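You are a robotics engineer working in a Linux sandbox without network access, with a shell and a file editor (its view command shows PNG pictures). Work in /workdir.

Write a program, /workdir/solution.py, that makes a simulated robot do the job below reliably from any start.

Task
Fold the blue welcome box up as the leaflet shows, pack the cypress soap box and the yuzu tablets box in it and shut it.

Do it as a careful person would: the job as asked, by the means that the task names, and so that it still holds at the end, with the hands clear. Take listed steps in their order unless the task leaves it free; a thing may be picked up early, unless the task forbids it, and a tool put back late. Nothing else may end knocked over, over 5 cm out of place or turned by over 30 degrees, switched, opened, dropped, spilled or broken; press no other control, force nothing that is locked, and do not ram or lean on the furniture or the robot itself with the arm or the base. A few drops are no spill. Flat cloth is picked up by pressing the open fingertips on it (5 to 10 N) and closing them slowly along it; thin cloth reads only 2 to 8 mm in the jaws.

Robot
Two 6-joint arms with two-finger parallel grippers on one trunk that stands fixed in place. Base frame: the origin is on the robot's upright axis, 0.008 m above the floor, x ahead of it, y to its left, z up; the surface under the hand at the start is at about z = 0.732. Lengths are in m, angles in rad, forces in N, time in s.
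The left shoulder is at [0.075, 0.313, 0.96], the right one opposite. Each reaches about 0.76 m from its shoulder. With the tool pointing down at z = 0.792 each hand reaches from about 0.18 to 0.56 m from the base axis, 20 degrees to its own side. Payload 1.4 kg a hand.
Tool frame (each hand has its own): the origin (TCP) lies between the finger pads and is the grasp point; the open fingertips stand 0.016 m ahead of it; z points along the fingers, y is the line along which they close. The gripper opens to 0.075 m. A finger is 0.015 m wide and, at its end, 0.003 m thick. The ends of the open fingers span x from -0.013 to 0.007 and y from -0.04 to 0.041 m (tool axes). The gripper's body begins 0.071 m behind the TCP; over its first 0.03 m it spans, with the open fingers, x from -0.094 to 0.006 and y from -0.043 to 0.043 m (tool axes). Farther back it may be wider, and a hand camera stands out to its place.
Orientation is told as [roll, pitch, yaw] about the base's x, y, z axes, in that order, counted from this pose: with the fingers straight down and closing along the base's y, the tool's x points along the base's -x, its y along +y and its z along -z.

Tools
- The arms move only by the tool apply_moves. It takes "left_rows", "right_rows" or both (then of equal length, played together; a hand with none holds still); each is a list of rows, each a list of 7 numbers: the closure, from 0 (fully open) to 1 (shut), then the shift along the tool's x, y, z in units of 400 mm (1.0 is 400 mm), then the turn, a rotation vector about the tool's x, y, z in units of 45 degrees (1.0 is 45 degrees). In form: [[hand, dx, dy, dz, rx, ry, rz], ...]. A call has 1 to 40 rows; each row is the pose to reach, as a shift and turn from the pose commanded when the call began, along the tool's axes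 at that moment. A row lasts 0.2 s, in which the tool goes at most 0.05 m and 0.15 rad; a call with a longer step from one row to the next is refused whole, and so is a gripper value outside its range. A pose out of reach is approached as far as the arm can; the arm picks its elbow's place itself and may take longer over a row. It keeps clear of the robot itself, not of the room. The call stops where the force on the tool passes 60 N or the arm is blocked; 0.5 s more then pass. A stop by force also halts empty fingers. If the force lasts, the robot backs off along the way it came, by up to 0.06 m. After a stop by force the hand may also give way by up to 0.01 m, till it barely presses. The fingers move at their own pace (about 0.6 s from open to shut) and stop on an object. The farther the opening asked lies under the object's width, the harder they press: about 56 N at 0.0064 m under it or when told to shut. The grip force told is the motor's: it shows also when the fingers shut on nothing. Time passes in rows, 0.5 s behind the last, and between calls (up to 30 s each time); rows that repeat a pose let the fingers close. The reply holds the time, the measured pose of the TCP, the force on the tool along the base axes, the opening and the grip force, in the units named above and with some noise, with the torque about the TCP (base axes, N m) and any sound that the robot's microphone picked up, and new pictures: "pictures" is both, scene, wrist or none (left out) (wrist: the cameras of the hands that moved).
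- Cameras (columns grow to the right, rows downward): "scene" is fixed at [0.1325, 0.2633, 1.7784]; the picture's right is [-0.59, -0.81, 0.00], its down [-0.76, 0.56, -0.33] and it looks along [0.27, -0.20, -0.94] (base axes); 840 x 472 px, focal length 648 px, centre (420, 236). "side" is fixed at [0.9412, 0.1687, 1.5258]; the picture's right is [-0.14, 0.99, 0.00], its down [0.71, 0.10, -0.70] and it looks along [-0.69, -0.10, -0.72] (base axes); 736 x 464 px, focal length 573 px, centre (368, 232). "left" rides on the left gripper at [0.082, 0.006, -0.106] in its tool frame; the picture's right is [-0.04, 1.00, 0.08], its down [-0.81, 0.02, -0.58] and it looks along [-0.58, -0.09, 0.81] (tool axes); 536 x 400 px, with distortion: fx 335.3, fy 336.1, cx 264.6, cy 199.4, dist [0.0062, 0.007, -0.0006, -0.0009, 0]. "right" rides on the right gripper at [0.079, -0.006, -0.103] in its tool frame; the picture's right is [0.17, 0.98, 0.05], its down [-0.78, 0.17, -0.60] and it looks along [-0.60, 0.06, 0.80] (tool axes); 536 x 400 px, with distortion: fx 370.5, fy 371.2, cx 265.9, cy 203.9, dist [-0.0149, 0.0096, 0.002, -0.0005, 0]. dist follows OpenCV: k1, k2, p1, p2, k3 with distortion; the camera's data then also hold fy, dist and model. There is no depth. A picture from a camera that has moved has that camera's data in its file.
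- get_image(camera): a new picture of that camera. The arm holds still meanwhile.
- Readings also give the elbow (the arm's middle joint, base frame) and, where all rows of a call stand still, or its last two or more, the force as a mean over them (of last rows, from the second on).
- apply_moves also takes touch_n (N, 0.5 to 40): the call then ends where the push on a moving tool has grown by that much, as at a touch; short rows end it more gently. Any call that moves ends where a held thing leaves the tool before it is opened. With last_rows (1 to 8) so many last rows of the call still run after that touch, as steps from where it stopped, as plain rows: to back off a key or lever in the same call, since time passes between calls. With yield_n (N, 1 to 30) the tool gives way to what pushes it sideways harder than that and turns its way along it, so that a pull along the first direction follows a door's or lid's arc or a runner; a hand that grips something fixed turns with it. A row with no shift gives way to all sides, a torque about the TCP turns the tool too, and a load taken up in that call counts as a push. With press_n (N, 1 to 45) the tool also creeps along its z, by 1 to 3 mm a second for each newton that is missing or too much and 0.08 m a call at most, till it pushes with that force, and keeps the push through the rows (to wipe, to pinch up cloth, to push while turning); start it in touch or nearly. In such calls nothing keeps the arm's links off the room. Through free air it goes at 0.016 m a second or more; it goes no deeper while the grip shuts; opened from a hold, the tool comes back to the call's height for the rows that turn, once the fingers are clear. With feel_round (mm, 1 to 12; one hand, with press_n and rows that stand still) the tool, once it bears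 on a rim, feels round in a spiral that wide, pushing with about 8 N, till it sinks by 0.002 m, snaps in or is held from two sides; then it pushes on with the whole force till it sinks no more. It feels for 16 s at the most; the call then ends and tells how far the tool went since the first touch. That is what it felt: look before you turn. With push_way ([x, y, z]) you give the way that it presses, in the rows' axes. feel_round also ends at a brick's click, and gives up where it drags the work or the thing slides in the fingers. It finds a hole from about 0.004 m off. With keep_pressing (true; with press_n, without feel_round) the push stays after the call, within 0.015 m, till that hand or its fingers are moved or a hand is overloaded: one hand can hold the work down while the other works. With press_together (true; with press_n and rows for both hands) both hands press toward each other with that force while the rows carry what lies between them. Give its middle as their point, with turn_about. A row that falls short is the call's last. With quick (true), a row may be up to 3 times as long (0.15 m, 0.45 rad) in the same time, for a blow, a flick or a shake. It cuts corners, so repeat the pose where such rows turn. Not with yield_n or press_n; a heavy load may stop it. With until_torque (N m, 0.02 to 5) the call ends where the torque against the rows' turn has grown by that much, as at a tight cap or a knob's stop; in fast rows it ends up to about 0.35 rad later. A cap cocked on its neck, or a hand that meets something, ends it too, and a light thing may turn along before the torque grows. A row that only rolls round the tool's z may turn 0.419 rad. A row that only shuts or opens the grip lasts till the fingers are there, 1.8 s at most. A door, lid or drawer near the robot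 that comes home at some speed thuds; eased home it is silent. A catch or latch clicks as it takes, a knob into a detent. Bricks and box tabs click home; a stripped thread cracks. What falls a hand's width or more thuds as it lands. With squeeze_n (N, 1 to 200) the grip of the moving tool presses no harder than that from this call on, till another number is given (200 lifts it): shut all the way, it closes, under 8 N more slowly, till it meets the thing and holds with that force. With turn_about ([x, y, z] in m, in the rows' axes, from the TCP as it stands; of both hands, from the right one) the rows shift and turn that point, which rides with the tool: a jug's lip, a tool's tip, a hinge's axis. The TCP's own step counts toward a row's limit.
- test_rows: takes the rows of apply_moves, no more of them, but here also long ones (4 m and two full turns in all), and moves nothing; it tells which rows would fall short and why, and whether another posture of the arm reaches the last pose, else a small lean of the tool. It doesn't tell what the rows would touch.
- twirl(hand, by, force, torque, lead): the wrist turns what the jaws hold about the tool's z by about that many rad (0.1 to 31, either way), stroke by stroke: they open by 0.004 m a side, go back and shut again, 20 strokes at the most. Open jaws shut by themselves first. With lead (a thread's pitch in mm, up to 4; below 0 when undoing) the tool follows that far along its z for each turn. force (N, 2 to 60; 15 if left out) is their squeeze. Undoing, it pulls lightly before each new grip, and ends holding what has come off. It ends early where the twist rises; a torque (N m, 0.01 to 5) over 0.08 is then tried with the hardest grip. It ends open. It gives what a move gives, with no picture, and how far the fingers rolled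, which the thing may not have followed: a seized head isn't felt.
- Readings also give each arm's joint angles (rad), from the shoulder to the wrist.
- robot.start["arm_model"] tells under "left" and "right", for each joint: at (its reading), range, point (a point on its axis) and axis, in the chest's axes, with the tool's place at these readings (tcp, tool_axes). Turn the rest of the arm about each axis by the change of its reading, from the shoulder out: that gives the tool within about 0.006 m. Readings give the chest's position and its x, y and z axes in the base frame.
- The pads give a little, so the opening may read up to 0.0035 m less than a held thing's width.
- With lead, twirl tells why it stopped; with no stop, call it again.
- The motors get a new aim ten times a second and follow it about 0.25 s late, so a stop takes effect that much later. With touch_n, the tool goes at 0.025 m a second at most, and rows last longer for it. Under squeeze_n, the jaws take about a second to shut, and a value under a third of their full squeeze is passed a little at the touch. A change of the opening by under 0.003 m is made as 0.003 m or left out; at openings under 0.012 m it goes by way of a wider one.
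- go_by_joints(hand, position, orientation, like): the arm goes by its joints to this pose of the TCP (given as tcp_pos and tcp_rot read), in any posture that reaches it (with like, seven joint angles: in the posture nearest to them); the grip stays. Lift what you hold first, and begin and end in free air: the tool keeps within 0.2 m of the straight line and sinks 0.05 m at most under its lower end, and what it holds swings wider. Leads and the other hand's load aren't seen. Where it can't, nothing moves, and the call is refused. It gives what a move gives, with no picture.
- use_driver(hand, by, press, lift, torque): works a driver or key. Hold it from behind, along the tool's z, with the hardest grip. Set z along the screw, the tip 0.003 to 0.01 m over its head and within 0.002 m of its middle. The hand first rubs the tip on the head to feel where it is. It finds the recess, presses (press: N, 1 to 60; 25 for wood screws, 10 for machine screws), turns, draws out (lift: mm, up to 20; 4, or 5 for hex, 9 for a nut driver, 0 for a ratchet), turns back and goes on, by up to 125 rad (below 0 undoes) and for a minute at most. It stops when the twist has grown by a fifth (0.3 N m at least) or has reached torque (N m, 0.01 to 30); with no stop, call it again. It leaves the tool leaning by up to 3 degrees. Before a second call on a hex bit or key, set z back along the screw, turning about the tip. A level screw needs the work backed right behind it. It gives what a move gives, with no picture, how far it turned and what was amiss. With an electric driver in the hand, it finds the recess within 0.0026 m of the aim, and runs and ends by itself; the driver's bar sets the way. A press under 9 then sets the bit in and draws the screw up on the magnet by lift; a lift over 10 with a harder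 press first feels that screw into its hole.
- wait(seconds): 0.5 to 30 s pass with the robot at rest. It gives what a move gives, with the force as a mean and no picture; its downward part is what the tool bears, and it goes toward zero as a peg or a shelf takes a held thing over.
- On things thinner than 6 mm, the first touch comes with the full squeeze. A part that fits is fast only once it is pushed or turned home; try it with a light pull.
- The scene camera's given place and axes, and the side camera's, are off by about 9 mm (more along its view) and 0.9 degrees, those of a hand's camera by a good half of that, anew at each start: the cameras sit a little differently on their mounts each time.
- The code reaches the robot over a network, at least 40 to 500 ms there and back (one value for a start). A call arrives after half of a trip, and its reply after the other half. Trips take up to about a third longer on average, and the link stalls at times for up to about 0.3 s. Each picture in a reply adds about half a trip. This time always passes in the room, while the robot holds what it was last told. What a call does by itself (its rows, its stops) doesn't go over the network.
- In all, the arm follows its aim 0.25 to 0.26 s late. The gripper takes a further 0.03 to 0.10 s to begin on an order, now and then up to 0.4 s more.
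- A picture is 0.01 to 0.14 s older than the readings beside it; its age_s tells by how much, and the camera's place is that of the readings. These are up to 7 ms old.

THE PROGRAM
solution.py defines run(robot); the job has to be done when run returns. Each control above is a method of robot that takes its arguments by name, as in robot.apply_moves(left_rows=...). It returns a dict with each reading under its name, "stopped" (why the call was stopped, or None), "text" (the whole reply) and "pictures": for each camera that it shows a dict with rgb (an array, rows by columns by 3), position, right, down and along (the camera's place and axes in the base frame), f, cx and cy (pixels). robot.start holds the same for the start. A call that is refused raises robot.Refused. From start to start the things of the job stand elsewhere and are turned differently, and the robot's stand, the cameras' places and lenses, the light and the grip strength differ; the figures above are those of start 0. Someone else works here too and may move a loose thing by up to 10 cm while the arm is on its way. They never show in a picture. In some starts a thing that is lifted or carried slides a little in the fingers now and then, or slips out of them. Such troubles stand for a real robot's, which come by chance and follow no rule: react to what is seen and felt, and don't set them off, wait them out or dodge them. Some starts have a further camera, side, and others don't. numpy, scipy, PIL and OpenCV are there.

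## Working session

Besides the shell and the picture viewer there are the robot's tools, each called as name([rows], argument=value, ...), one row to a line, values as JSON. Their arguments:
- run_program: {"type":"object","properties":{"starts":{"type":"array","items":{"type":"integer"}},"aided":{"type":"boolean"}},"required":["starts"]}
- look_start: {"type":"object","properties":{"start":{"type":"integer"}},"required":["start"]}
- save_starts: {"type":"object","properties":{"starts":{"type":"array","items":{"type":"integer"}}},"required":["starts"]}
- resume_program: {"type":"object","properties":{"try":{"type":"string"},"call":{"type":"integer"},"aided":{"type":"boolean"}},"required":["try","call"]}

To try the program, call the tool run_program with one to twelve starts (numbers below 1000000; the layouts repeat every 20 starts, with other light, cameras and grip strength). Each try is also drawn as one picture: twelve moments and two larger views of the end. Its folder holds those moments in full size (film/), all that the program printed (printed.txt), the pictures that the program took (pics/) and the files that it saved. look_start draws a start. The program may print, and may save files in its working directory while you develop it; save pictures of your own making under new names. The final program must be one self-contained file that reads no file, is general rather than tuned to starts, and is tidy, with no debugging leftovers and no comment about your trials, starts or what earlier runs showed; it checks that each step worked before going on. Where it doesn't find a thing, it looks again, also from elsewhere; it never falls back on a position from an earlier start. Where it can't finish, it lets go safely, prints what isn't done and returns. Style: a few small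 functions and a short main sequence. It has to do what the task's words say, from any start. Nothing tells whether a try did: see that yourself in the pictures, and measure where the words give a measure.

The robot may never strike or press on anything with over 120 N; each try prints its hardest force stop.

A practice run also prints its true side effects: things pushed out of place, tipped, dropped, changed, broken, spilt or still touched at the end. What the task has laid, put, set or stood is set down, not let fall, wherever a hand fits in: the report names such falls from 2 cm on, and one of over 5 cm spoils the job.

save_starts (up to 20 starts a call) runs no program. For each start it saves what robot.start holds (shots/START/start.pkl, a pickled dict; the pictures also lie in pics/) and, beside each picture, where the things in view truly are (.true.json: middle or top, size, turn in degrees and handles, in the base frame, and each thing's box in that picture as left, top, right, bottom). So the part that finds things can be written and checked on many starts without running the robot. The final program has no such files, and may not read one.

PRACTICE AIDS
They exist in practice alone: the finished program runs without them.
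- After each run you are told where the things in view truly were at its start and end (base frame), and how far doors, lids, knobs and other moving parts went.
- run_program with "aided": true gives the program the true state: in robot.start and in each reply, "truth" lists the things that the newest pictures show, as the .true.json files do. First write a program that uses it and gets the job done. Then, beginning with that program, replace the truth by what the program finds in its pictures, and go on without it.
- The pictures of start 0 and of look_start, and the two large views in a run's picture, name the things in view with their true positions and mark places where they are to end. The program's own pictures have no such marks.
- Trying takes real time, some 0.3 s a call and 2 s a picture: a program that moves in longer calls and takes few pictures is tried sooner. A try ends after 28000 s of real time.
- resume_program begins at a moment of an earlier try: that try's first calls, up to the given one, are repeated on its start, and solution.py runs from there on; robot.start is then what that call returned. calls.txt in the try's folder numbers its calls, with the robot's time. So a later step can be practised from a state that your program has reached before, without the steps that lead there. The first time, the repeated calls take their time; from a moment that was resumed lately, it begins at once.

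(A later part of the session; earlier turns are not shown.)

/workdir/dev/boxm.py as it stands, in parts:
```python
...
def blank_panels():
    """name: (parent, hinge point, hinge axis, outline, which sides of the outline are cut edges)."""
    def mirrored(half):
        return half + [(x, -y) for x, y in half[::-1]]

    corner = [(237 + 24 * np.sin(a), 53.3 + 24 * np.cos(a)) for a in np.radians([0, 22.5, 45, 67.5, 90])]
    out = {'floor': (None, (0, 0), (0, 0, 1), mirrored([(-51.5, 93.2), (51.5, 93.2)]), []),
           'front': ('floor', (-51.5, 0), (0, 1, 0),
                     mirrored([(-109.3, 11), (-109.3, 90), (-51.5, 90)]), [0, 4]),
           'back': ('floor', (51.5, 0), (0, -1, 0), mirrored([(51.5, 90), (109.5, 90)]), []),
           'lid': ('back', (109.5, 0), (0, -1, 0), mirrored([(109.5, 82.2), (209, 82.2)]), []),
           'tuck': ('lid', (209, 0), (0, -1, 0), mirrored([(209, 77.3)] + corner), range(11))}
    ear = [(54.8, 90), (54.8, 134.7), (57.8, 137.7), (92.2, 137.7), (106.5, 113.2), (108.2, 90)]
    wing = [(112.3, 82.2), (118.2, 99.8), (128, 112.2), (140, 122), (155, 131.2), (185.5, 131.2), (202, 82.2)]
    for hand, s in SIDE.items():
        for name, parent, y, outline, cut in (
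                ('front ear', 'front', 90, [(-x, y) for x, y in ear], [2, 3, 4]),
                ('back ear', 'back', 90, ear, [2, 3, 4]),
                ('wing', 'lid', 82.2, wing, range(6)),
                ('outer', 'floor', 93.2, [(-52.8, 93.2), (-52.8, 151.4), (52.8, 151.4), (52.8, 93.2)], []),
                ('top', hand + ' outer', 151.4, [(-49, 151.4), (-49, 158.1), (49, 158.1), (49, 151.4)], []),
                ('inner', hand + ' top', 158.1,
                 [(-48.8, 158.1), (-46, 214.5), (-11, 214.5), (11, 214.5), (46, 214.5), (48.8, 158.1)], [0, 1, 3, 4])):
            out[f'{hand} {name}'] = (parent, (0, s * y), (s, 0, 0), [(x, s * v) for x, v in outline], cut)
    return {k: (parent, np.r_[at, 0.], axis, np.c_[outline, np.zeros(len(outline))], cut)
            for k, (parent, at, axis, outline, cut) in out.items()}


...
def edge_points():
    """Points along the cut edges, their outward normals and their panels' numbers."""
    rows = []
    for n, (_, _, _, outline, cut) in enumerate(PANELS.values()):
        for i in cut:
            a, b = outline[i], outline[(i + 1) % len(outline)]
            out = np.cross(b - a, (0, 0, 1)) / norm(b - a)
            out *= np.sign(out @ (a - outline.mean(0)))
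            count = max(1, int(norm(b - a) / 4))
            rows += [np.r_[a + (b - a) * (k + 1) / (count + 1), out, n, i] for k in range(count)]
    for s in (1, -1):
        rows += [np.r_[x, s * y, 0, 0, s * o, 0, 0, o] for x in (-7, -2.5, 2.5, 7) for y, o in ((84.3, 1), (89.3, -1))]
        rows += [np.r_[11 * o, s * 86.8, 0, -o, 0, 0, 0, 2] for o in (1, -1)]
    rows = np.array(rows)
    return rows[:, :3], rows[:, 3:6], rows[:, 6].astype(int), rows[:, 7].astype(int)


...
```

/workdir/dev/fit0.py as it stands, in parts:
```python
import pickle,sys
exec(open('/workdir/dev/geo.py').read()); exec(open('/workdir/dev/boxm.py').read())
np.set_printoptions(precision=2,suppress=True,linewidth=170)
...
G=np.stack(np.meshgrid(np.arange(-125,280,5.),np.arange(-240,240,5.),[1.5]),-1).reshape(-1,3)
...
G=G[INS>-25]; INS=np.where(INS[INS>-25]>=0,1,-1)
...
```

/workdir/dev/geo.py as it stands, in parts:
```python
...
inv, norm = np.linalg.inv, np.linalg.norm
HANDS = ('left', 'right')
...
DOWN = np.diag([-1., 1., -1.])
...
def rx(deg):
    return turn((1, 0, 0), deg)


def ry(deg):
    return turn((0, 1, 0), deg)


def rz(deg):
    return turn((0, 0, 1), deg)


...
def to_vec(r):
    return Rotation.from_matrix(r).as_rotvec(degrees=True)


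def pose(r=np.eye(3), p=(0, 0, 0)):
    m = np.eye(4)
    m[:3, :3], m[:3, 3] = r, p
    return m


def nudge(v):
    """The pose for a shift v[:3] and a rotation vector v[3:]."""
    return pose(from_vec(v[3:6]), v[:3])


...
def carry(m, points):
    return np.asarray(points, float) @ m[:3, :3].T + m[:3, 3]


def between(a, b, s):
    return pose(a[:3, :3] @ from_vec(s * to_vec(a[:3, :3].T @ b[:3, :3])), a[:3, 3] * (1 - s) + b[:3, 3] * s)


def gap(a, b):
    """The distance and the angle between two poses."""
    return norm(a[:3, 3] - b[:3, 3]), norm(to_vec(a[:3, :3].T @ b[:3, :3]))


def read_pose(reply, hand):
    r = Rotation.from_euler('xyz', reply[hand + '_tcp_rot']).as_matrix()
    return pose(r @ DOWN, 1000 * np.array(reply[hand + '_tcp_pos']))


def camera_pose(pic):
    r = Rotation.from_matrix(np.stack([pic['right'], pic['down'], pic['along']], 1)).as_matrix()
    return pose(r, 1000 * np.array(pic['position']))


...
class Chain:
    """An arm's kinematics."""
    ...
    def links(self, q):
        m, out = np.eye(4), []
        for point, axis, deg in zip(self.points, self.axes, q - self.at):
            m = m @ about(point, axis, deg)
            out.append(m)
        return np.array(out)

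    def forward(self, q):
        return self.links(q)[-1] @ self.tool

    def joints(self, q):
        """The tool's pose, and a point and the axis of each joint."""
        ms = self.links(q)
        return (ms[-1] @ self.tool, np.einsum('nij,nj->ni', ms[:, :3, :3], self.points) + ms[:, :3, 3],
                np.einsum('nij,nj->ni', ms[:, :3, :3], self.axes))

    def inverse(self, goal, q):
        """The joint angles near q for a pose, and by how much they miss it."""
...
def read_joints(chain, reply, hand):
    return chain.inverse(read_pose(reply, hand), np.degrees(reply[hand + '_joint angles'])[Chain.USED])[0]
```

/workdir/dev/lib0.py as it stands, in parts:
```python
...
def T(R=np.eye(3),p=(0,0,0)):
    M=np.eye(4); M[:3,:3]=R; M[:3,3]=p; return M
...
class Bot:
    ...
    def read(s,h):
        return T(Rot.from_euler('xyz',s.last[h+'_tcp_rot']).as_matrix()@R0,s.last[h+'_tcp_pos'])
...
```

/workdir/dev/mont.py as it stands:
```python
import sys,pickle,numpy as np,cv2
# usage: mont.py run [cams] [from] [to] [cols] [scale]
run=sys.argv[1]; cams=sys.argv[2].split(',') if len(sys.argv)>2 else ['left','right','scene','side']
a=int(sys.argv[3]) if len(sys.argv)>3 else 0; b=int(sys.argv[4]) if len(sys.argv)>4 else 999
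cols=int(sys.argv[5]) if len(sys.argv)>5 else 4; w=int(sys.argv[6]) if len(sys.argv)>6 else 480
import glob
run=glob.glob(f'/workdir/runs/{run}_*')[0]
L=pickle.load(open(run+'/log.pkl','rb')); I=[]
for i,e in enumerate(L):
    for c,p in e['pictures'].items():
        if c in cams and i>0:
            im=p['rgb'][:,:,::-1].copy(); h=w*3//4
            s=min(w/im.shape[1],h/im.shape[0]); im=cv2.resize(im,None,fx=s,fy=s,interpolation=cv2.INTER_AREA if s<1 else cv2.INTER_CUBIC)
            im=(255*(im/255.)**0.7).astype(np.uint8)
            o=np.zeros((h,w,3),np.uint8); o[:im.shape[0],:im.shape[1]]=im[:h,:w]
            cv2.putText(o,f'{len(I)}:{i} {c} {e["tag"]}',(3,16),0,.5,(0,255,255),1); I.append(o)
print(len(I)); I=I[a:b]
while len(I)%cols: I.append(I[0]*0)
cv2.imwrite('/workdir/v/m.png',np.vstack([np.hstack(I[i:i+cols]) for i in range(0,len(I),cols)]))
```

```bash
cd /workdir; python3 - <<'E'
s=open('dev/boxm.py').read()
s=s.replace("corner = [(237 + 24 * np.sin(a), 53.3 + 24 * np.cos(a)) for a in np.radians([0, 22.5, 45, 67.5, 90])]","corner = [(238, 77.4), (246.5, 76), (254.5, 70.8), (259.6, 62.7), (260.9, 54)]")
s=s.replace("(92.2, 137.7), (106.5, 113.2), (108.2, 90)]","(91.7, 137.7), (106, 113.2), (107.9, 90)]")
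s=s.replace("[(112.3, 82.2), (118.2, 99.8), (128, 112.2), (140, 122), (155, 131.2), (185.5, 131.2), (202, 82.2)]","[(111.2, 82.2), (117.6, 99.8), (128.1, 112.1), (140, 121.9), (155, 131.1), (185.9, 131.1), (202.4, 82.2)]")
s=s.replace("((84.3, 1), (89.3, -1))","((84.6, 1), (89.1, -1))").replace("11 * o, s * 86.8","10.7 * o, s * 86.8").replace("-109.3","-109.4").replace("214.5","214.6")
open('dev/boxm.py','w').write(s)
E
python3 dev/fit0.py 005_start9 005_start18 >/dev/null
cat > dev/t.py <<'E'
__name__='x'
exec(open('/workdir/dev/fit0.py').read())
D=pickle.load(open('/workdir/dev/cal.pkl','rb'))
def grav(K,q):
    ms=K.links(q); M,P,Ax=K.joints(q)
    coms=[P[1],(P[1]+P[2])/2,(P[2]+P[3])/2,(P[3]+P[4])/2,P[5],carry(M,[-44,0,-85])]; mass=[.1,1.47,.98,.47,.4,.65]
    return np.array([sum(mass[k]*np.cross((coms[k]-P[j])/1000,[0,0,-9.81])@Ax[j] for k in range(j,6)) for j in range(6)])
OUT={}
for run in('005_start9','005_start18'):
  for h in HANDS:
    S=[d for d in D if d['run']==run and d['h']==h and np.median(abs(d['r']))<.3 and d['good'].sum()>70]
    K=Chain(S[0]['start'],h); C=inv(read_pose(S[0]['e'],h))@camera_pose(S[0]['pic'])
    for d in S:
        d['q']=read_joints(K,d['e'],h); d['g']=grav(K,d['q']); cm=d['e']['cmd'][h].copy(); cm[:3,3]*=1000; d['lag']=K.inverse(cm,d['q'])[0]-d['q']
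        cov=inv(d['H'])*.8**2+np.diag([.3]*3+[.08]*3)**2; d['W']=np.linalg.cholesky(inv(cov)).T
    def res(x,tool=False):
        o=[]
        for d in S:
            q=d['q']+x[:6]+x[18:24]*d['g']+x[24:30]*np.tanh(d['g']/.02)+x[30:36]*np.tanh(d['lag']/.1)+x[36:42]*(d['q']-K.at)/57
            ms=K.links(q); M=ms[-1]@K.tool; M[:3,3]+=np.einsum('nij,nj->i',ms[:4,:3,:3],x[42:54].reshape(4,3))
            M=inv(d['B']@nudge(x[6:12]))@M; Cc=C@nudge(x[12:18]); e=inv(M)@d['cam']@inv(Cc) if tool else inv(d['cam'])@M@Cc
            e=np.r_[e[:3,3],to_vec(e[:3,:3])]; o.append(e if tool else d['W']@e)
        return np.ravel(o)
    for mode in('','g','gb','gl','gs','gk','gblsk'):
        sg=np.r_[[2]*6,[5]*3,[1]*3,3,3,6,[.5]*3,[.3*('g'in mode)]*6,[.15*('b'in mode)]*6,[.1*('l'in mode)]*6,[.5*('s'in mode)]*6,[2*('k'in mode)]*12]; u=np.nonzero(sg)[0]
        x=np.zeros(54)
        for it in range(3):
            r=res(x); J=np.stack([(res(x+.01*np.eye(54)[k])-r)/.01 for k in u],1); w=1/(1+(r/3)**2) if it>1 else r*0+1
            x[u]-=np.linalg.solve(J.T@(J*w[:,None])+np.diag(sg[u]**-2.),J.T@(w*r)+x[u]/sg[u]**2)
        print(run,h,len(S),mode,round((res(x)**2).sum()),res(x,True).reshape(-1,6).std(0))
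        if mode in('gblsk',): print(*x.reshape(-1,6))
        if mode=='g': OUT[run,h]=dict(off=x[:6],base=inv(d['B']@nudge(x[6:12])@pose(p=[0,0,-1.5])),mount=C@nudge(x[12:18]),sag=x[18:24])
pickle.dump(OUT,open('/workdir/dev/cal0.pkl','wb'))
E
python3 dev/t.py
```

```text
005_start9 left 20  185 [0.65 0.71 0.65 0.16 0.17 0.17]
005_start9 left 20 g 149 [0.62 0.57 0.61 0.13 0.15 0.17]
005_start9 left 20 gb 148 [0.64 0.56 0.61 0.13 0.15 0.17]
005_start9 left 20 gl 124 [0.61 0.51 0.55 0.13 0.14 0.16]
005_start9 left 20 gs 140 [0.6  0.59 0.6  0.14 0.15 0.17]
005_start9 left 20 gk 134 [0.61 0.58 0.59 0.14 0.15 0.17]
005_start9 left 20 gblsk 105 [0.62 0.49 0.51 0.14 0.14 0.17]
[-0.74  0.61 -0.06  2.72  0.82 -0.32] [-14.74   6.54  -0.01  -0.2    0.89   0.83] [-1.51  1.95 -7.55 -0.35 -0.25 -0.08] [ 0.   -0.    0.12  0.14  0.02  0.  ] [ 0.    0.   -0.    0.06  0.02  0.  ] [-0.08 -0.05 -0.01  0.04  0.02 -0.  ] [-0.22  0.22  0.07 -0.12 -0.1  -0.04] [-0.77 -0.61  0.    0.1   0.1  -0.08] [-0.62 -0.49  0.57 -0.42 -0.33 -0.63]
005_start9 right 22  311 [0.71 0.56 0.52 0.16 0.15 0.2 ]
005_start9 right 22 g 226 [0.66 0.57 0.48 0.11 0.17 0.16]
005_start9 right 22 gb 182 [0.59 0.58 0.48 0.11 0.15 0.14]
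005_start9 right 22 gl 169 [0.54 0.55 0.51 0.12 0.15 0.13]
005_start9 right 22 gs 209 [0.65 0.55 0.46 0.12 0.18 0.15]
005_start9 right 22 gk 225 [0.66 0.6  0.48 0.11 0.17 0.16]
005_start9 right 22 gblsk 124 [0.49 0.55 0.49 0.11 0.14 0.11]
[-0.86  0.43  1.29  1.05 -0.99  2.58] [-6.93 -0.36 -4.75  0.06  1.36 -1.5 ] [ 2.14  0.56  2.03  0.3  -0.03 -0.02] [ 0.    0.06 -0.04  0.37  0.03 -0.  ] [ 0.    0.    0.01  0.16  0.1  -0.  ] [-0.09  0.01  0.03 -0.01  0.03 -0.08] [-0.18 -0.34 -0.12  0.04 -0.23  0.02] [-0.43 -0.04  0.76 -0.22 -0.15  0.68] [ 0.63 -0.59 -0.14 -0.72  0.1   0.42]
005_start18 left 22  222 [0.7  0.49 0.55 0.12 0.13 0.13]
005_start18 left 22 g 144 [0.59 0.46 0.45 0.11 0.11 0.12]
005_start18 left 22 gb 131 [0.58 0.44 0.42 0.1  0.09 0.11]
005_start18 left 22 gl 132 [0.57 0.41 0.46 0.11 0.11 0.11]
005_start18 left 22 gs 133 [0.58 0.44 0.45 0.1  0.11 0.1 ]
005_start18 left 22 gk 131 [0.56 0.46 0.37 0.1  0.1  0.11]
005_start18 left 22 gblsk 107 [0.52 0.43 0.37 0.1  0.08 0.1 ]
[-1.8   0.8   0.52  2.55 -2.14  1.94] [-10.24  -0.85  -5.66  -0.63   1.51   1.43] [ 0.74 -1.66 -8.69 -0.51  0.26  0.04] [0.   0.06 0.04 0.3  0.06 0.  ] [0.   0.   0.   0.13 0.05 0.  ] [-0.04  0.   -0.   -0.   -0.01 -0.01] [-0.14 -0.08  0.03 -0.01 -0.2   0.01] [-0.42  0.56  0.91  0.27  0.14  0.31] [ 1.36 -0.53  0.35  0.57 -0.05 -0.52]
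005_start18 right 22  256 [0.64 0.52 0.46 0.15 0.15 0.19]
005_start18 right 22 g 158 [0.52 0.61 0.36 0.1  0.11 0.14]
005_start18 right 22 gb 121 [0.5  0.53 0.34 0.09 0.1  0.13]
005_start18 right 22 gl 119 [0.37 0.55 0.38 0.09 0.11 0.13]
005_start18 right 22 gs 138 [0.47 0.62 0.38 0.1  0.11 0.11]
005_start18 right 22 gk 148 [0.49 0.62 0.35 0.1  0.12 0.13]
005_start18 right 22 gblsk 80 [0.37 0.49 0.33 0.08 0.09 0.1 ]
[ 0.61  0.03 -0.23 -3.48 -0.66  1.48] [ 8.1   9.17 -5.57 -0.01  0.6   0.43] [-3.92 -1.72 -5.79  0.23 -0.1   0.34] [ 0.    0.05  0.06  0.36  0.06 -0.  ] [ 0.    0.   -0.    0.11  0.11 -0.01] [-0.08  0.02  0.03  0.   -0.02 -0.01] [-0.19 -0.08 -0.02  0.   -0.31  0.02] [ 0.37 -0.2   0.89  0.04 -0.   -0.29] [ 0.65 -0.37 -0.66 -0.38  0.24 -0.79]
```

```bash
cd /workdir; cat > dev/rig.py <<'E'

TIP = 11.
OPEN = 75.
MASSES = np.array([.1, 1.47, .98, .47, .4, .65])
SAG = np.array([0, .05, .05, .35, .1, 0])
PLAY = np.array([0, 0, 0, .12, .1, 0])


def grip_pose(p, yaw, pitch=0., roll=0.):
    return pose(rz(yaw) @ DOWN @ ry(pitch) @ rx(roll), p)


class Arm:
    def __init__(self, start, hand):
        self.hand, self.chain = hand, Chain(start, hand)
        self.offsets, self.base = np.zeros(6), np.eye(4)
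        self.q = read_joints(self.chain, start, hand)
        self.sent, self.q_sent = read_pose(start, hand), self.q
        self.width = 1000 * start[hand + '_gripper_width']

    def bend(self, q):
        tool, p, axes = self.chain.joints(q)
        middles = np.array([p[1], *(p[1:4] + p[2:5]) / 2, p[5], carry(tool, (-44, 0, -85))])
        load = np.array([np.cross(MASSES[j:] @ (middles[j:] - p[j]), (0, 0, -.00981)) @ axes[j] for j in range(6)])
        return SAG * load + PLAY * np.tanh(load / .03)

    def tip(self, q=None):
        q = self.q if q is None else q
        return self.base @ self.chain.forward(q + self.offsets + self.bend(q)) @ pose(p=(0, 0, TIP))

    def aim(self):
        return self.tip(self.q_sent)

    def solve(self, tip, q):
        goal = inv(self.base) @ tip @ pose(p=(0, 0, -TIP))
        true, miss = self.chain.inverse(goal, q + self.offsets)
        return true - self.offsets - self.bend(true - self.offsets), miss


class Rig:
    def __init__(self, robot):
        self.robot, self.reply = robot, robot.start
        self.arms = {hand: Arm(robot.start, hand) for hand in HANDS}

    def note(self, reply, tag=''):
        if 'left_tcp_pos' in reply:
            self.reply = reply
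            for hand, arm in self.arms.items():
                arm.q = read_joints(arm.chain, reply, hand)
        return reply

    def go(self, left=None, right=None, step=35., hold=0, tag='', **options):
        ways = {h: w if isinstance(w, list) else [w] for h, w in (('left', left), ('right', right)) if w is not None}
        rows = {h: [(self.arms[h].aim(), self.arms[h].width)] for h in ways}
        for i in range(max(map(len, ways.values()))):
            goals = {}
            for h, way in ways.items():
                goal = way[min(i, len(way) - 1)]
                goal, width = goal if isinstance(goal, tuple) else (goal, rows[h][-1][1])
                goals[h] = (rows[h][-1][0] if goal is None else goal, width)
            count = max(int(max(np.divide(gap(rows[h][-1][0], goals[h][0]), (step, 7.5)))) + 1 for h in ways)
            for h, (goal, width) in goals.items():
                last, was = rows[h][-1]
                rows[h] += [(between(last, goal, s), was + s * (width - was)) for s in np.arange(1, count + 1) / count]
        plan = {}
        for h in ways:
            arm, plan[h] = self.arms[h], []
            q = arm.q_sent
            worst = 0
            for tip, width in rows[h][1:] + rows[h][-1:] * hold:
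                q, miss = arm.solve(tip, q)
                worst = max(worst, miss)
                plan[h].append((q, arm.chain.forward(q), width))
            if worst > 1:
                print('  out of reach', tag, h, round(worst), q.round())
        total = len(plan[h])
        for i in range(0, total, 40):
            args = {}
            for h in ways:
                steps = [(inv(self.arms[h].sent) @ m, w) for _, m, w in plan[h][i:i + 40]]
                args[h + '_rows'] = [[float(np.clip(1 - w / OPEN, 0, 1)), *(m[:3, 3] / 400).tolist(),
                                      *(to_vec(m[:3, :3]) / 45).tolist()] for m, w in steps]
            reply = self.robot.apply_moves(**args, **options)
            for h in ways:
                arm = self.arms[h]
                arm.q_sent, arm.sent, arm.width = plan[h][min(total, i + 40) - 1]
            self.note(reply, tag)
            if reply['stopped']:
                for h in ways:
                    self.arms[h].q_sent, self.arms[h].sent = self.arms[h].q, read_pose(reply, h)
                break
        return reply
E
cat > dev/dbg.py <<'E'

import pickle, time
np.set_printoptions(precision=1, suppress=True, linewidth=200)
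TN = {'front': 'front wall', 'back': 'back wall', 'lid': 'lid', 'tuck': 'tuck flap'}
for _h in HANDS:
    TN.update({f'{_h} {a}': f'{_h} {b}' for a, b in (('front ear', 'front ear'), ('back ear', 'back ear'), ('outer', 'outer wall'), ('top', 'wall top'), ('inner', 'inner wall'), ('wing', 'lid wing'))})
KNOWN = ('time', 'left_', 'right_', 'left joints', 'right joints', 'chest', 'taken')
class Dev(Rig):
    def __init__(self, robot, cal):
        self.log, self.truth = [], {}
        if 'arm_model' not in robot.start:
            robot.start['arm_model'] = pickle.load(open(f'/workdir/runs/{cal}/log.pkl', 'rb'))[0]['arm_model']
        Rig.__init__(self, robot)
        C = pickle.load(open('/workdir/dev/cal0.pkl', 'rb'))
        for h, a in self.arms.items():
            a.offsets, a.base, a.mount = C[cal, h]['off'], C[cal, h]['base'], C[cal, h]['mount']
        self.W = C[cal, h]['W']
        self.note(robot.start, 'start')
    def note(self, reply, tag=''):
        Rig.note(self, reply)
        self.fresh = set()
        for t in reply.get('truth') or []:
            self.truth[t['name']] = t; self.fresh.add(t['name'])
        for l in reply['text'].split('\n'):
            if not l.startswith(KNOWN): print('  !', tag, l[:200])
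        self.log.append(dict(reply, pictures=reply.get('pictures') or {}, tag=tag, tips={h: a.tip() for h, a in self.arms.items()}, aims={h: a.aim() for h, a in self.arms.items()}))
        return reply
    def folds(self):
        return {k: self.truth.get('blue welcome box ' + v, {}).get('now', 0.) for k, v in TN.items()}
    def box(self):
        t = self.truth['blue welcome box']
        return self.W @ pose(rz(t['yaw'] + 90), 1000 * np.array(t['centre']) - [0, 0, 1.5])
    def show(self, tag, *cams):
        fr = set(self.fresh) if not cams else set()
        for c in cams:
            self.note(self.robot.get_image(camera=c), tag); fr |= self.fresh
        f = self.folds(); b = self.box()
        s = ' '.join(f"{''.join(w[0] for w in k.split()) if ' ' in k else k}={v:.0f}{'' if 'blue welcome box ' + TN[k] in fr else '?'}" for k, v in f.items() if abs(v) > 1)
        e = ' '.join(f"{h[0]}{a.tip()[:3, 3].round()}e{(a.tip() - a.aim())[:3, 3].round()}F{np.round(self.reply[h + '_wrist_force'])}".replace('.', '').replace('  ', ' ').replace('  ', ' ').replace('[ ', '[') for h, a in self.arms.items())
        print(f"#{len(self.log) - 1} {tag}: {s} | box {b[0, 3]:.0f},{b[1, 3]:.0f},{b[2, 3]:.0f},{to_vec(b[:3, :3])[2]:.0f},t{self.truth['blue welcome box']['tilt']} | {e}")
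    def save(self):
        pickle.dump(self.log, open('log.pkl', 'wb'))
E
cat > dev/mkcal.py <<'E'
__name__='x'
exec(open('/workdir/dev/fit0.py').read()); exec(open('/workdir/dev/rig.py').read())
D=pickle.load(open('/workdir/dev/cal.pkl','rb'))
OUT={}
for run in('005_start9','005_start18'):
  for h in HANDS:
    S=[d for d in D if d['run']==run and d['h']==h and np.median(abs(d['r']))<.3 and d['good'].sum()>70]
    A=Arm(S[0]['start'],h); K=A.chain; C=inv(read_pose(S[0]['e'],h))@camera_pose(S[0]['pic'])
    for d in S:
        d['q']=read_joints(K,d['e'],h); d['q']+=A.bend(d['q'])
        cov=inv(d['H'])*.8**2+np.diag([.3]*3+[.08]*3)**2; d['W']=np.linalg.cholesky(inv(cov)).T
    def res(x,tool=False):
        o=[]
        for d in S:
            M=inv(d['B']@nudge(x[6:12]))@K.forward(d['q']+x[:6]); Cc=C@nudge(x[12:18]); e=inv(M)@d['cam']@inv(Cc) if tool else inv(d['cam'])@M@Cc
            e=np.r_[e[:3,3],to_vec(e[:3,:3])]; o.append(e if tool else d['W']@e)
        return np.ravel(o)
    sg=np.r_[[2]*6,[8]*3,[1]*3,3,3,6,[.5]*3]; x=np.zeros(18)
    for it in range(4):
        r=res(x); J=np.stack([(res(x+.01*e)-r)/.01 for e in np.eye(18)],1); w=1/(1+(r/3)**2) if it>1 else r*0+1
        x-=np.linalg.solve(J.T@(J*w[:,None])+np.diag(sg**-2.),J.T@(w*r)+x/sg**2)
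    print(run,h,res(x,True).reshape(-1,6).std(0))
    OUT[run,h]=dict(off=x[:6],base=inv(d['B']@nudge(x[6:12])@pose(p=[0,0,-1.5])),mount=C@nudge(x[12:18]),W=inv(d['B']@pose(p=[0,0,-1.5])))
pickle.dump(OUT,open('/workdir/dev/cal0.pkl','wb'))
E
python3 dev/mkcal.py
cat > dev/e3.py <<'E'

def run(robot):
    r=Dev(robot,'005_start9'); G=grip_pose
    try:
        r.go(left=(G([0,40,60],-90,-15),0),right=(G([-75,-165,60],90,0),0),squeeze_n=10)
        for z in (10,6,4,2,0,-2,-4,-8):
            r.go(left=G([0,40,z+3],-90,-15),right=G([-75,-165,z],90,0),hold=2); r.show(f'z{z}')
        r.go(right=[G([-75,-165,20],90,0),G([-75,-155,20],90,-30),G([-75,-155,0],90,-30)]); r.show('down','right')
        for y,z in((-145,1),(-141,1),(-137,1),(-133,2),(-131,6),(-129,12),(-125,20),(-115,28),(-100,33)):
            r.go(right=G([-75,y,z],90,-30),step=3); r.show(f'{y},{z}',*(['right'] if y in(-133,-129,-115) else []))
        r.show('up','left','side')
        r.go(right=G([-75,-150,50],90,-30),step=10); r.show('off','right')
        r.note(robot.wait(seconds=10)); r.show('wait','right')
    finally: r.save()
E
cat > dev/mk.sh <<'E'
#!/bin/bash
cd /workdir; cat dev/geo.py dev/boxm.py dev/rig.py dev/dbg.py $(for f in "$@"; do echo dev/$f.py; done) > solution.py; python3 -m py_compile solution.py
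E
chmod +x dev/mk.sh; dev/mk.sh e3
```

```text
005_start9 left [0.68 0.53 0.62 0.13 0.15 0.17]
005_start9 right [0.6  0.59 0.5  0.11 0.14 0.15]
005_start18 left [0.59 0.43 0.49 0.1  0.09 0.11]
005_start18 right [0.51 0.58 0.35 0.09 0.1  0.13]
```

run_program(starts=[9], aided=true)

```text
start 9: the program ran to its end; ended at 41 s after 29 calls; force stops 0; side effects: welcome box is still touched; picture: runs/006_start9/film.png
truly, at the start (base frame, m): blue welcome box middle [0.345, 0.054, 0.749], turned -93.0 degrees; cypress soap box middle [0.515, -0.247, 0.757], turned 140.0 degrees; blue welcome box inside top [0.349, 0.054, 0.751], turned -93.0 degrees; yuzu tablets box middle [0.573, 0.34, 0.756], turned 129.0 degrees; blue welcome box left inner wall middle [0.356, 0.24, 0.749], turned to -0.0 degrees (shut 90.0, open 0.0); blue welcome box right inner wall middle [0.334, -0.132, 0.749], turned to -0.0 degrees (shut 90.0, open 0.0); blue welcome box left wall top middle [0.354, 0.208, 0.749], turned to -0.0 degrees (shut 90.0, open 0.0); blue welcome box right wall top middle [0.336, -0.101, 0.749], turned to -0.0 degrees (shut 90.0, open 0.0); blue welcome box left front ear middle [0.273, 0.171, 0.749], turned to -0.0 degrees (shut 90.0, open 0.0); blue welcome box left outer wall middle [0.352, 0.176, 0.749], turned to -0.0 degrees (shut 90.0, open 0.0); blue welcome box right outer wall middle [0.338, -0.068, 0.749], turned to -0.0 degrees (shut 90.0, open 0.0); blue welcome box right front ear middle [0.26, -0.054, 0.749], turned to -0.0 degrees (shut 90.0, open 0.0); blue welcome box right back ear middle [0.418, -0.063, 0.749], turned to 0.0 degrees (shut 90.0, open 0.0); blue welcome box left back ear middle [0.431, 0.161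, 0.749], turned to 0.0 degrees (shut 90.0, open 0.0)
truly, at the end (base frame, m): blue welcome box middle [0.346, 0.053, 0.749], turned -93.0 degrees; cypress soap box middle [0.515, -0.247, 0.757], turned 140.0 degrees; blue welcome box inside top [0.35, 0.053, 0.751], turned -93.0 degrees; yuzu tablets box middle [0.573, 0.34, 0.756], turned 129.0 degrees; blue welcome box right front ear middle [0.261, -0.055, 0.749], turned to 0.0 degrees (shut 90.0, open 0.0); blue welcome box left outer wall middle [0.353, 0.175, 0.749], turned to 0.0 degrees (shut 90.0, open 0.0); blue welcome box front wall middle [0.266, 0.058, 0.749], turned to 0.0 degrees (shut 90.0, open 0.0); blue welcome box back wall middle [0.427, 0.048, 0.749], turned to 0.0 degrees (shut 90.0, open 0.0); blue welcome box right wall top middle [0.337, -0.102, 0.749], turned to -0.0 degrees (shut 90.0, open 0.0); blue welcome box right inner wall middle [0.336, -0.133, 0.749], turned to -0.0 degrees (shut 90.0, open 0.0); blue welcome box right outer wall middle [0.339, -0.069, 0.749], turned to 0.0 degrees (shut 90.0, open 0.0); blue welcome box left front ear middle [0.274, 0.17, 0.749], turned to 0.0 degrees (shut 90.0, open 0.0); blue welcome box left back ear middle [0.432, 0.161, 0.749], turned to 0.0 degrees (shut 90.0, open 0.0); blue welcome box left wall top middle [0.355, 0.208, 0.749], turned to -0.0 degrees (shut 90.0, open 0.0); blue welcome box left inner wall middle [0.357, 0.239, 0.749], turned to -0.0 degrees (shut 90.0, open 0.0); blue welcome box lid middle [0.506, 0.044, 0.749], turned to -0.0 degrees (shut 90.0, open 0.0)
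truly, parts that move: blue welcome box left inner wall turns from 90 (shut) to 0 (open) degrees: -0 at the start, -0 to -0 on the way, -0 at the end; blue welcome box right inner wall turns from 90 (shut) to 0 (open) degrees: -0 at the start, -0 to -0 on the way, -0 at the end; blue welcome box left wall top turns from 90 (shut) to 0 (open) degrees: -0 at the start, -0 to -0 on the way, -0 at the end; blue welcome box right wall top turns from 90 (shut) to 0 (open) degrees: -0 at the start, -0 to -0 on the way, -0 at the end; blue welcome box left front ear turns from 90 (shut) to 0 (open) degrees: -0 at the start, -0 to -0 on the way, 0 at the end; blue welcome box left outer wall turns from 90 (shut) to 0 (open) degrees: -0 at the start, -0 to -0 on the way, 0 at the end; blue welcome box right outer wall turns from 90 (shut) to 0 (open) degrees: -0 at the start, -0 to -0 on the way, 0 at the end; blue welcome box right front ear turns from 90 (shut) to 0 (open) degrees: -0 at the start, -0 to -0 on the way, 0 at the end
#2 z10:  | box 0,0,0,-0,t0 | l[-2 40 14]e[-2 -0 1]F[-1 1 0] r[-75 -164 11]e[0 1 1]F[2 1 -2]
#3 z6:  | box 0,0,0,-0,t0 | l[-2 41 10]e[-2 1 1]F[0 -0 1] r[-74 -164 7]e[1 1 1]F[-0 -1 0]
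#4 z4:  | box 0,0,0,-0,t0 | l[-2 41 9]e[-2 1 2]F[-2 1 1] r[-74 -164 6]e[1 1 2]F[-1 -1 2]
#5 z2:  | box 1,0,0,-0,t0 | l[-2 40 9]e[-2 0 4]F[-2 1 1] r[-74 -164 6]e[1 1 4]F[-0 0 3]
#6 z0:  | box 1,-1,0,-0,t0 | l[-1 40 9]e[-1 0 6]F[-2 1 3] r[-74 -164 6]e[1 1 6]F[1 1 5]
#7 z-2:  | box 1,-1,0,-0,t0 | l[-1 40 8]e[-1 0 7]F[-2 1 5] r[-74 -164 6]e[1 1 8]F[1 -0 7]
#8 z-4:  | box 1,-1,0,-0,t0 | l[-1 40 8]e[-1 -0 9]F[-2 2 5] r[-74 -164 5]e[1 1 9]F[-1 -1 10]
#9 z-8:  | box 1,-1,0,-0,t0 | l[-1 40 8]e[-1 0 13]F[-3 3 9] r[-74 -164 5]e[1 1 13]F[-1 -2 12]
#11 down:  | box 1,-1,0,-0,t0 | l[-1 40 8]e[-1 0 13]F[-2 1 9] r[-75 -155 8]e[0 1 8]F[-4 -4 17]
#12 -145,1:  | box 1,-1,0,-0,t0 | l[-1 40 8]e[-1 0 13]F[-3 2 9] r[-75 -153 8]e[-0 -8 7]F[-3 -8 16]
#13 -141,1:  | box 1,-1,0,-0,t0 | l[-1 40 8]e[-1 0 13]F[-2 2 9] r[-75 -153 8]e[-0 -12 7]F[-3 -8 17]
#14 -137,1:  | box 1,-1,0,-0,t0 | l[-1 40 8]e[-1 0 13]F[-2 2 9] r[-75 -153 8]e[0 -15 7]F[-3 -12 21]
#16 -133,2:  | box 1,-1,0,-0,t0 | l[-1 40 8]e[-1 0 13]F[-2 2 9] r[-75 -152 8]e[0 -19 6]F[-3 -10 19]
#17 -131,6:  | box 1,-1,0,-0,t0 | l[-1 40 8]e[-1 0 13]F[-3 2 9] r[-75 -152 8]e[0 -21 2]F[-1 -9 14]
#19 -129,12:  | box 1,-1,0,-0,t0 | l[-1 40 8]e[-1 0 13]F[-3 2 10] r[-75 -135 14]e[-0 -5 2]F[-3 -2 2]
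#20 -125,20:  | box 1,-1,0,-0,t0 | l[-1 40 8]e[-1 0 13]F[-4 1 10] r[-74 -128 19]e[1 -3 -1]F[2 2 -3]
#22 -115,28:  | box 1,-1,0,-0,t0 | l[-1 40 8]e[-1 0 13]F[-3 2 10] r[-75 -116 26]e[-0 -1 -2]F[0 -2 -2]
#23 -100,33:  | box 1,-1,0,-0,t0 | l[-1 40 8]e[-1 0 13]F[-3 2 10] r[-75 -101 34]e[-0 -1 1]F[-1 -1 0]
#25 up:  | box 1,-1,0,-0,t0 | l[-1 40 8]e[-1 0 13]F[-3 2 10] r[-75 -101 34]e[-0 -1 1]F[-1 -1 0]
#27 off:  | box 1,-1,0,-0,t0 | l[-1 40 8]e[-1 -0 13]F[-3 2 11] r[-75 -150 49]e[0 0 -1]F[3 2 -1]
#29 wait:  | box 1,-1,0,-0,t0 | l[-1 40 8]e[-1 0 13]F[-2 2 10] r[-76 -151 49]e[-1 -1 -1]F[1 2 -1]
```

```bash
cd /workdir; cat runs/006*/printed.txt; python3 dev/mont.py 006 left,right,side 0 18 4 480
```

```text
#2 z10:  | box 0,0,0,-0,t0 | l[-2 40 14]e[-2 -0 1]F[-1 1 0] r[-75 -164 11]e[0 1 1]F[2 1 -2]
#3 z6:  | box 0,0,0,-0,t0 | l[-2 41 10]e[-2 1 1]F[0 -0 1] r[-74 -164 7]e[1 1 1]F[-0 -1 0]
#4 z4:  | box 0,0,0,-0,t0 | l[-2 41 9]e[-2 1 2]F[-2 1 1] r[-74 -164 6]e[1 1 2]F[-1 -1 2]
#5 z2:  | box 1,0,0,-0,t0 | l[-2 40 9]e[-2 0 4]F[-2 1 1] r[-74 -164 6]e[1 1 4]F[-0 0 3]
#6 z0:  | box 1,-1,0,-0,t0 | l[-1 40 9]e[-1 0 6]F[-2 1 3] r[-74 -164 6]e[1 1 6]F[1 1 5]
#7 z-2:  | box 1,-1,0,-0,t0 | l[-1 40 8]e[-1 0 7]F[-2 1 5] r[-74 -164 6]e[1 1 8]F[1 -0 7]
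#8 z-4:  | box 1,-1,0,-0,t0 | l[-1 40 8]e[-1 -0 9]F[-2 2 5] r[-74 -164 5]e[1 1 9]F[-1 -1 10]
#9 z-8:  | box 1,-1,0,-0,t0 | l[-1 40 8]e[-1 0 13]F[-3 3 9] r[-74 -164 5]e[1 1 13]F[-1 -2 12]
#11 down:  | box 1,-1,0,-0,t0 | l[-1 40 8]e[-1 0 13]F[-2 1 9] r[-75 -155 8]e[0 1 8]F[-4 -4 17]
#12 -145,1:  | box 1,-1,0,-0,t0 | l[-1 40 8]e[-1 0 13]F[-3 2 9] r[-75 -153 8]e[-0 -8 7]F[-3 -8 16]
#13 -141,1:  | box 1,-1,0,-0,t0 | l[-1 40 8]e[-1 0 13]F[-2 2 9] r[-75 -153 8]e[-0 -12 7]F[-3 -8 17]
#14 -137,1:  | box 1,-1,0,-0,t0 | l[-1 40 8]e[-1 0 13]F[-2 2 9] r[-75 -153 8]e[0 -15 7]F[-3 -12 21]
#16 -133,2:  | box 1,-1,0,-0,t0 | l[-1 40 8]e[-1 0 13]F[-2 2 9] r[-75 -152 8]e[0 -19 6]F[-3 -10 19]
#17 -131,6:  | box 1,-1,0,-0,t0 | l[-1 40 8]e[-1 0 13]F[-3 2 9] r[-75 -152 8]e[0 -21 2]F[-1 -9 14]
#19 -129,12:  | box 1,-1,0,-0,t0 | l[-1 40 8]e[-1 0 13]F[-3 2 10] r[-75 -135 14]e[-0 -5 2]F[-3 -2 2]
#20 -125,20:  | box 1,-1,0,-0,t0 | l[-1 40 8]e[-1 0 13]F[-4 1 10] r[-74 -128 19]e[1 -3 -1]F[2 2 -3]
#22 -115,28:  | box 1,-1,0,-0,t0 | l[-1 40 8]e[-1 0 13]F[-3 2 10] r[-75 -116 26]e[-0 -1 -2]F[0 -2 -2]
#23 -100,33:  | box 1,-1,0,-0,t0 | l[-1 40 8]e[-1 0 13]F[-3 2 10] r[-75 -101 34]e[-0 -1 1]F[-1 -1 0]
#25 up:  | box 1,-1,0,-0,t0 | l[-1 40 8]e[-1 0 13]F[-3 2 10] r[-75 -101 34]e[-0 -1 1]F[-1 -1 0]
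#27 off:  | box 1,-1,0,-0,t0 | l[-1 40 8]e[-1 -0 13]F[-3 2 11] r[-75 -150 49]e[0 0 -1]F[3 2 -1]
#29 wait:  | box 1,-1,0,-0,t0 | l[-1 40 8]e[-1 0 13]F[-2 2 10] r[-76 -151 49]e[-1 -1 -1]F[1 2 -1]
8
```

```bash
cd /workdir; sed -i 's/^TIP = 11\./TIP = 16.3/' dev/rig.py
cat > dev/e3.py <<'E'

def run(robot):
    r=Dev(robot,'005_start9'); G=grip_pose
    try:
        r.go(left=(G([0,40,60],-90,-15),0),right=(G([-75,-145,60],0,0),0),squeeze_n=10)
        r.go(left=G([0,40,14],-90,-15),right=G([-75,-145,10],0,0))
        r.go(left=G([0,40,-8],-90,-15),right=G([-75,-145,-1],0,0),step=5); r.show('down')
        for y,z in((-138,-1),(-132,-1),(-130,3),(-129,8),(-127,14),(-123,22),(-115,28),(-100,33),(-94,33)):
            r.go(right=G([-75,y,z],0,0),step=3); r.show(f'{y},{z}',*(['right'] if y in(-129,-115) else []))
        r.show('up','left','side')
        r.go(right=G([-75,-150,40],0,0),step=10); r.show('off','right')
        r.note(robot.wait(seconds=10)); r.show('wait','right')
    finally: r.save()
E
dev/mk.sh e3
```

```text
(no output)
```

run_program(starts=[9], aided=true)

```text
start 9: the program ran to its end; ended at 32 s after 20 calls; force stops 0; side effects: welcome box is still touched; picture: runs/007_start9/film.png
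truly, at the start (base frame, m): blue welcome box middle [0.345, 0.054, 0.749], turned -93.0 degrees; cypress soap box middle [0.515, -0.247, 0.757], turned 140.0 degrees; blue welcome box inside top [0.349, 0.054, 0.751], turned -93.0 degrees; yuzu tablets box middle [0.573, 0.34, 0.756], turned 129.0 degrees; blue welcome box left inner wall middle [0.356, 0.24, 0.749], turned to -0.0 degrees (shut 90.0, open 0.0); blue welcome box right inner wall middle [0.334, -0.132, 0.749], turned to -0.0 degrees (shut 90.0, open 0.0); blue welcome box left wall top middle [0.354, 0.208, 0.749], turned to -0.0 degrees (shut 90.0, open 0.0); blue welcome box right wall top middle [0.336, -0.101, 0.749], turned to -0.0 degrees (shut 90.0, open 0.0); blue welcome box left front ear middle [0.273, 0.171, 0.749], turned to -0.0 degrees (shut 90.0, open 0.0); blue welcome box left outer wall middle [0.352, 0.176, 0.749], turned to -0.0 degrees (shut 90.0, open 0.0); blue welcome box right outer wall middle [0.338, -0.068, 0.749], turned to -0.0 degrees (shut 90.0, open 0.0); blue welcome box right front ear middle [0.26, -0.054, 0.749], turned to -0.0 degrees (shut 90.0, open 0.0); blue welcome box right back ear middle [0.418, -0.063, 0.749], turned to 0.0 degrees (shut 90.0, open 0.0); blue welcome box left back ear middle [0.431, 0.161, 0.749], turned to 0.0 degrees (shut 90.0, open 0.0)
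truly, at the end (base frame, m): blue welcome box middle [0.346, 0.054, 0.749], turned -95.0 degrees; cypress soap box middle [0.515, -0.247, 0.757], turned 140.0 degrees; blue welcome box inside top [0.349, 0.054, 0.751], turned -95.0 degrees; yuzu tablets box middle [0.573, 0.34, 0.756], turned 129.0 degrees; blue welcome box right front ear middle [0.258, -0.051, 0.749], turned to 0.0 degrees (shut 90.0, open 0.0); blue welcome box left outer wall middle [0.355, 0.176, 0.749], turned to 0.0 degrees (shut 90.0, open 0.0); blue welcome box right wall top middle [0.333, -0.1, 0.749], turned to -0.0 degrees (shut 90.0, open 0.0); blue welcome box front wall middle [0.266, 0.061, 0.749], turned to 0.0 degrees (shut 90.0, open 0.0); blue welcome box back wall middle [0.426, 0.048, 0.749], turned to -0.0 degrees (shut 90.0, open 0.0); blue welcome box right inner wall middle [0.33, -0.131, 0.749], turned to -0.0 degrees (shut 90.0, open 0.0); blue welcome box right outer wall middle [0.336, -0.068, 0.749], turned to 0.0 degrees (shut 90.0, open 0.0); blue welcome box left front ear middle [0.276, 0.173, 0.749], turned to 0.0 degrees (shut 90.0, open 0.0); blue welcome box left back ear middle [0.433, 0.16, 0.749], turned to 0.0 degrees (shut 90.0, open 0.0); blue welcome box left wall top middle [0.358, 0.209, 0.749], turned to -0.0 degrees (shut 90.0, open 0.0); blue welcome box left inner wall middle [0.361, 0.24, 0.749], turned to -0.0 degrees (shut 90.0, open 0.0); blue welcome box lid middle [0.504, 0.041, 0.749], turned to 0.0 degrees (shut 90.0, open 0.0)
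truly, parts that move: blue welcome box left inner wall turns from 90 (shut) to 0 (open) degrees: -0 at the start, -0 to -0 on the way, -0 at the end; blue welcome box right inner wall turns from 90 (shut) to 0 (open) degrees: -0 at the start, -0 to -0 on the way, -0 at the end; blue welcome box left wall top turns from 90 (shut) to 0 (open) degrees: -0 at the start, -0 to -0 on the way, -0 at the end; blue welcome box right wall top turns from 90 (shut) to 0 (open) degrees: -0 at the start, -0 to -0 on the way, -0 at the end; blue welcome box left front ear turns from 90 (shut) to 0 (open) degrees: -0 at the start, -0 to -0 on the way, 0 at the end; blue welcome box left outer wall turns from 90 (shut) to 0 (open) degrees: -0 at the start, -0 to -0 on the way, 0 at the end; blue welcome box right outer wall turns from 90 (shut) to 0 (open) degrees: -0 at the start, -0 to -0 on the way, 0 at the end; blue welcome box right front ear turns from 90 (shut) to 0 (open) degrees: -0 at the start, -0 to 8.6 on the way, 0 at the end
#3 down:  | box 1,0,0,-0,t0 | l[1 39 3]e[1 -1 11]F[-4 2 9] r[-74 -144 1]e[1 1 2]F[-1 -2 2]
#4 -138,-1:  | box 1,0,0,-0,t0 | l[1 39 3]e[1 -1 11]F[-3 1 8] r[-74 -144 1]e[1 -5 2]F[-2 -5 2]
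#5 -132,-1:  | box 1,0,0,-0,t0 | l[1 39 3]e[1 -1 11]F[-2 2 8] r[-75 -140 1]e[-0 -8 2]F[0 -4 1]
#6 -130,3: rfe=2 | box 1,0,0,-1,t0 | l[1 39 3]e[1 -1 11]F[-1 1 6] r[-76 -139 3]e[-1 -9 -0]F[1 -1 -2]
#8 -129,8: rfe=4 | box 1,0,0,-1,t0 | l[1 39 3]e[2 -1 11]F[-2 1 8] r[-77 -138 5]e[-2 -9 -3]F[1 -1 -1]
#9 -127,14: rfe=9 | box 0,0,0,-1,t0 | l[2 39 3]e[2 -1 11]F[-2 2 8] r[-77 -138 9]e[-2 -11 -5]F[-0 -1 -2]
#10 -123,22:  | box 0,0,0,-2,t0 | l[2 39 3]e[2 -1 11]F[-2 0 7] r[-74 -126 19]e[1 -3 -3]F[1 0 -1]
#12 -115,28:  | box 0,0,0,-2,t0 | l[2 39 3]e[2 -1 11]F[-2 2 7] r[-74 -118 26]e[1 -3 -2]F[0 -2 -0]
#13 -100,33:  | box 0,0,0,-2,t0 | l[2 39 3]e[2 -1 11]F[-2 2 7] r[-73 -101 33]e[2 -1 -0]F[-1 -2 0]
  !  right hand out of reach, approached as far as the arm can: row 2 (row 2: the arm would meet the other arm; short by 0.003 m and 0.0 rad)
#14 -94,33:  | box 0,0,0,-2,t0 | l[1 39 3]e[1 -1 11]F[-2 1 7] r[-73 -101 33]e[2 -7 -0]F[-0 -2 1]
#16 up:  | box 0,0,0,-2,t0 | l[1 39 3]e[1 -1 11]F[-2 1 7] r[-73 -101 33]e[2 -7 -0]F[-0 -2 1]
#18 off:  | box 0,0,0,-2,t0 | l[1 39 3]e[1 -1 11]F[-2 1 7] r[-76 -156 38]e[-1 -6 -2]F[2 3 -0]
#20 wait:  | box 1,0,0,-2,t0 | l[1 39 3]e[1 -1 11]F[-2 2 8] r[-76 -156 38]e[-1 -6 -2]F[1 2 -1]
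```

```bash
cd /workdir; cat > dev/e3.py <<'E'

def run(robot):
    r=Dev(robot,'005_start9'); G=grip_pose
    try:
        r.go(left=(G([-40,60,60],-90,-15),70),right=(G([-75,-143,60],0,0),0),squeeze_n=10)
        r.go(left=G([-40,60,14],-90,-15),right=G([-75,-143,10],0,0))
        r.go(left=G([-40,60,-20],-90,-15),right=G([-75,-143,-1],0,0),step=5); r.show('down')
        def P(a,R): return G([-75,-93-R*np.cos(np.radians(a)),R*np.sin(np.radians(a))-1],0,0)
        r.go(right=P(0,28),step=5); r.show('press','right')
        for a in(15,30,45,60,75,90):
            r.go(right=P(a,28),step=4); r.show(f'{a}')
        r.show('up','left','side','right')
        r.go(right=G([-75,-150,40],0,0),step=10); r.show('off','right')
        r.note(robot.wait(seconds=10)); r.show('wait','right')
    finally: r.save()
E
dev/mk.sh e3
```

```text
(no output)
```

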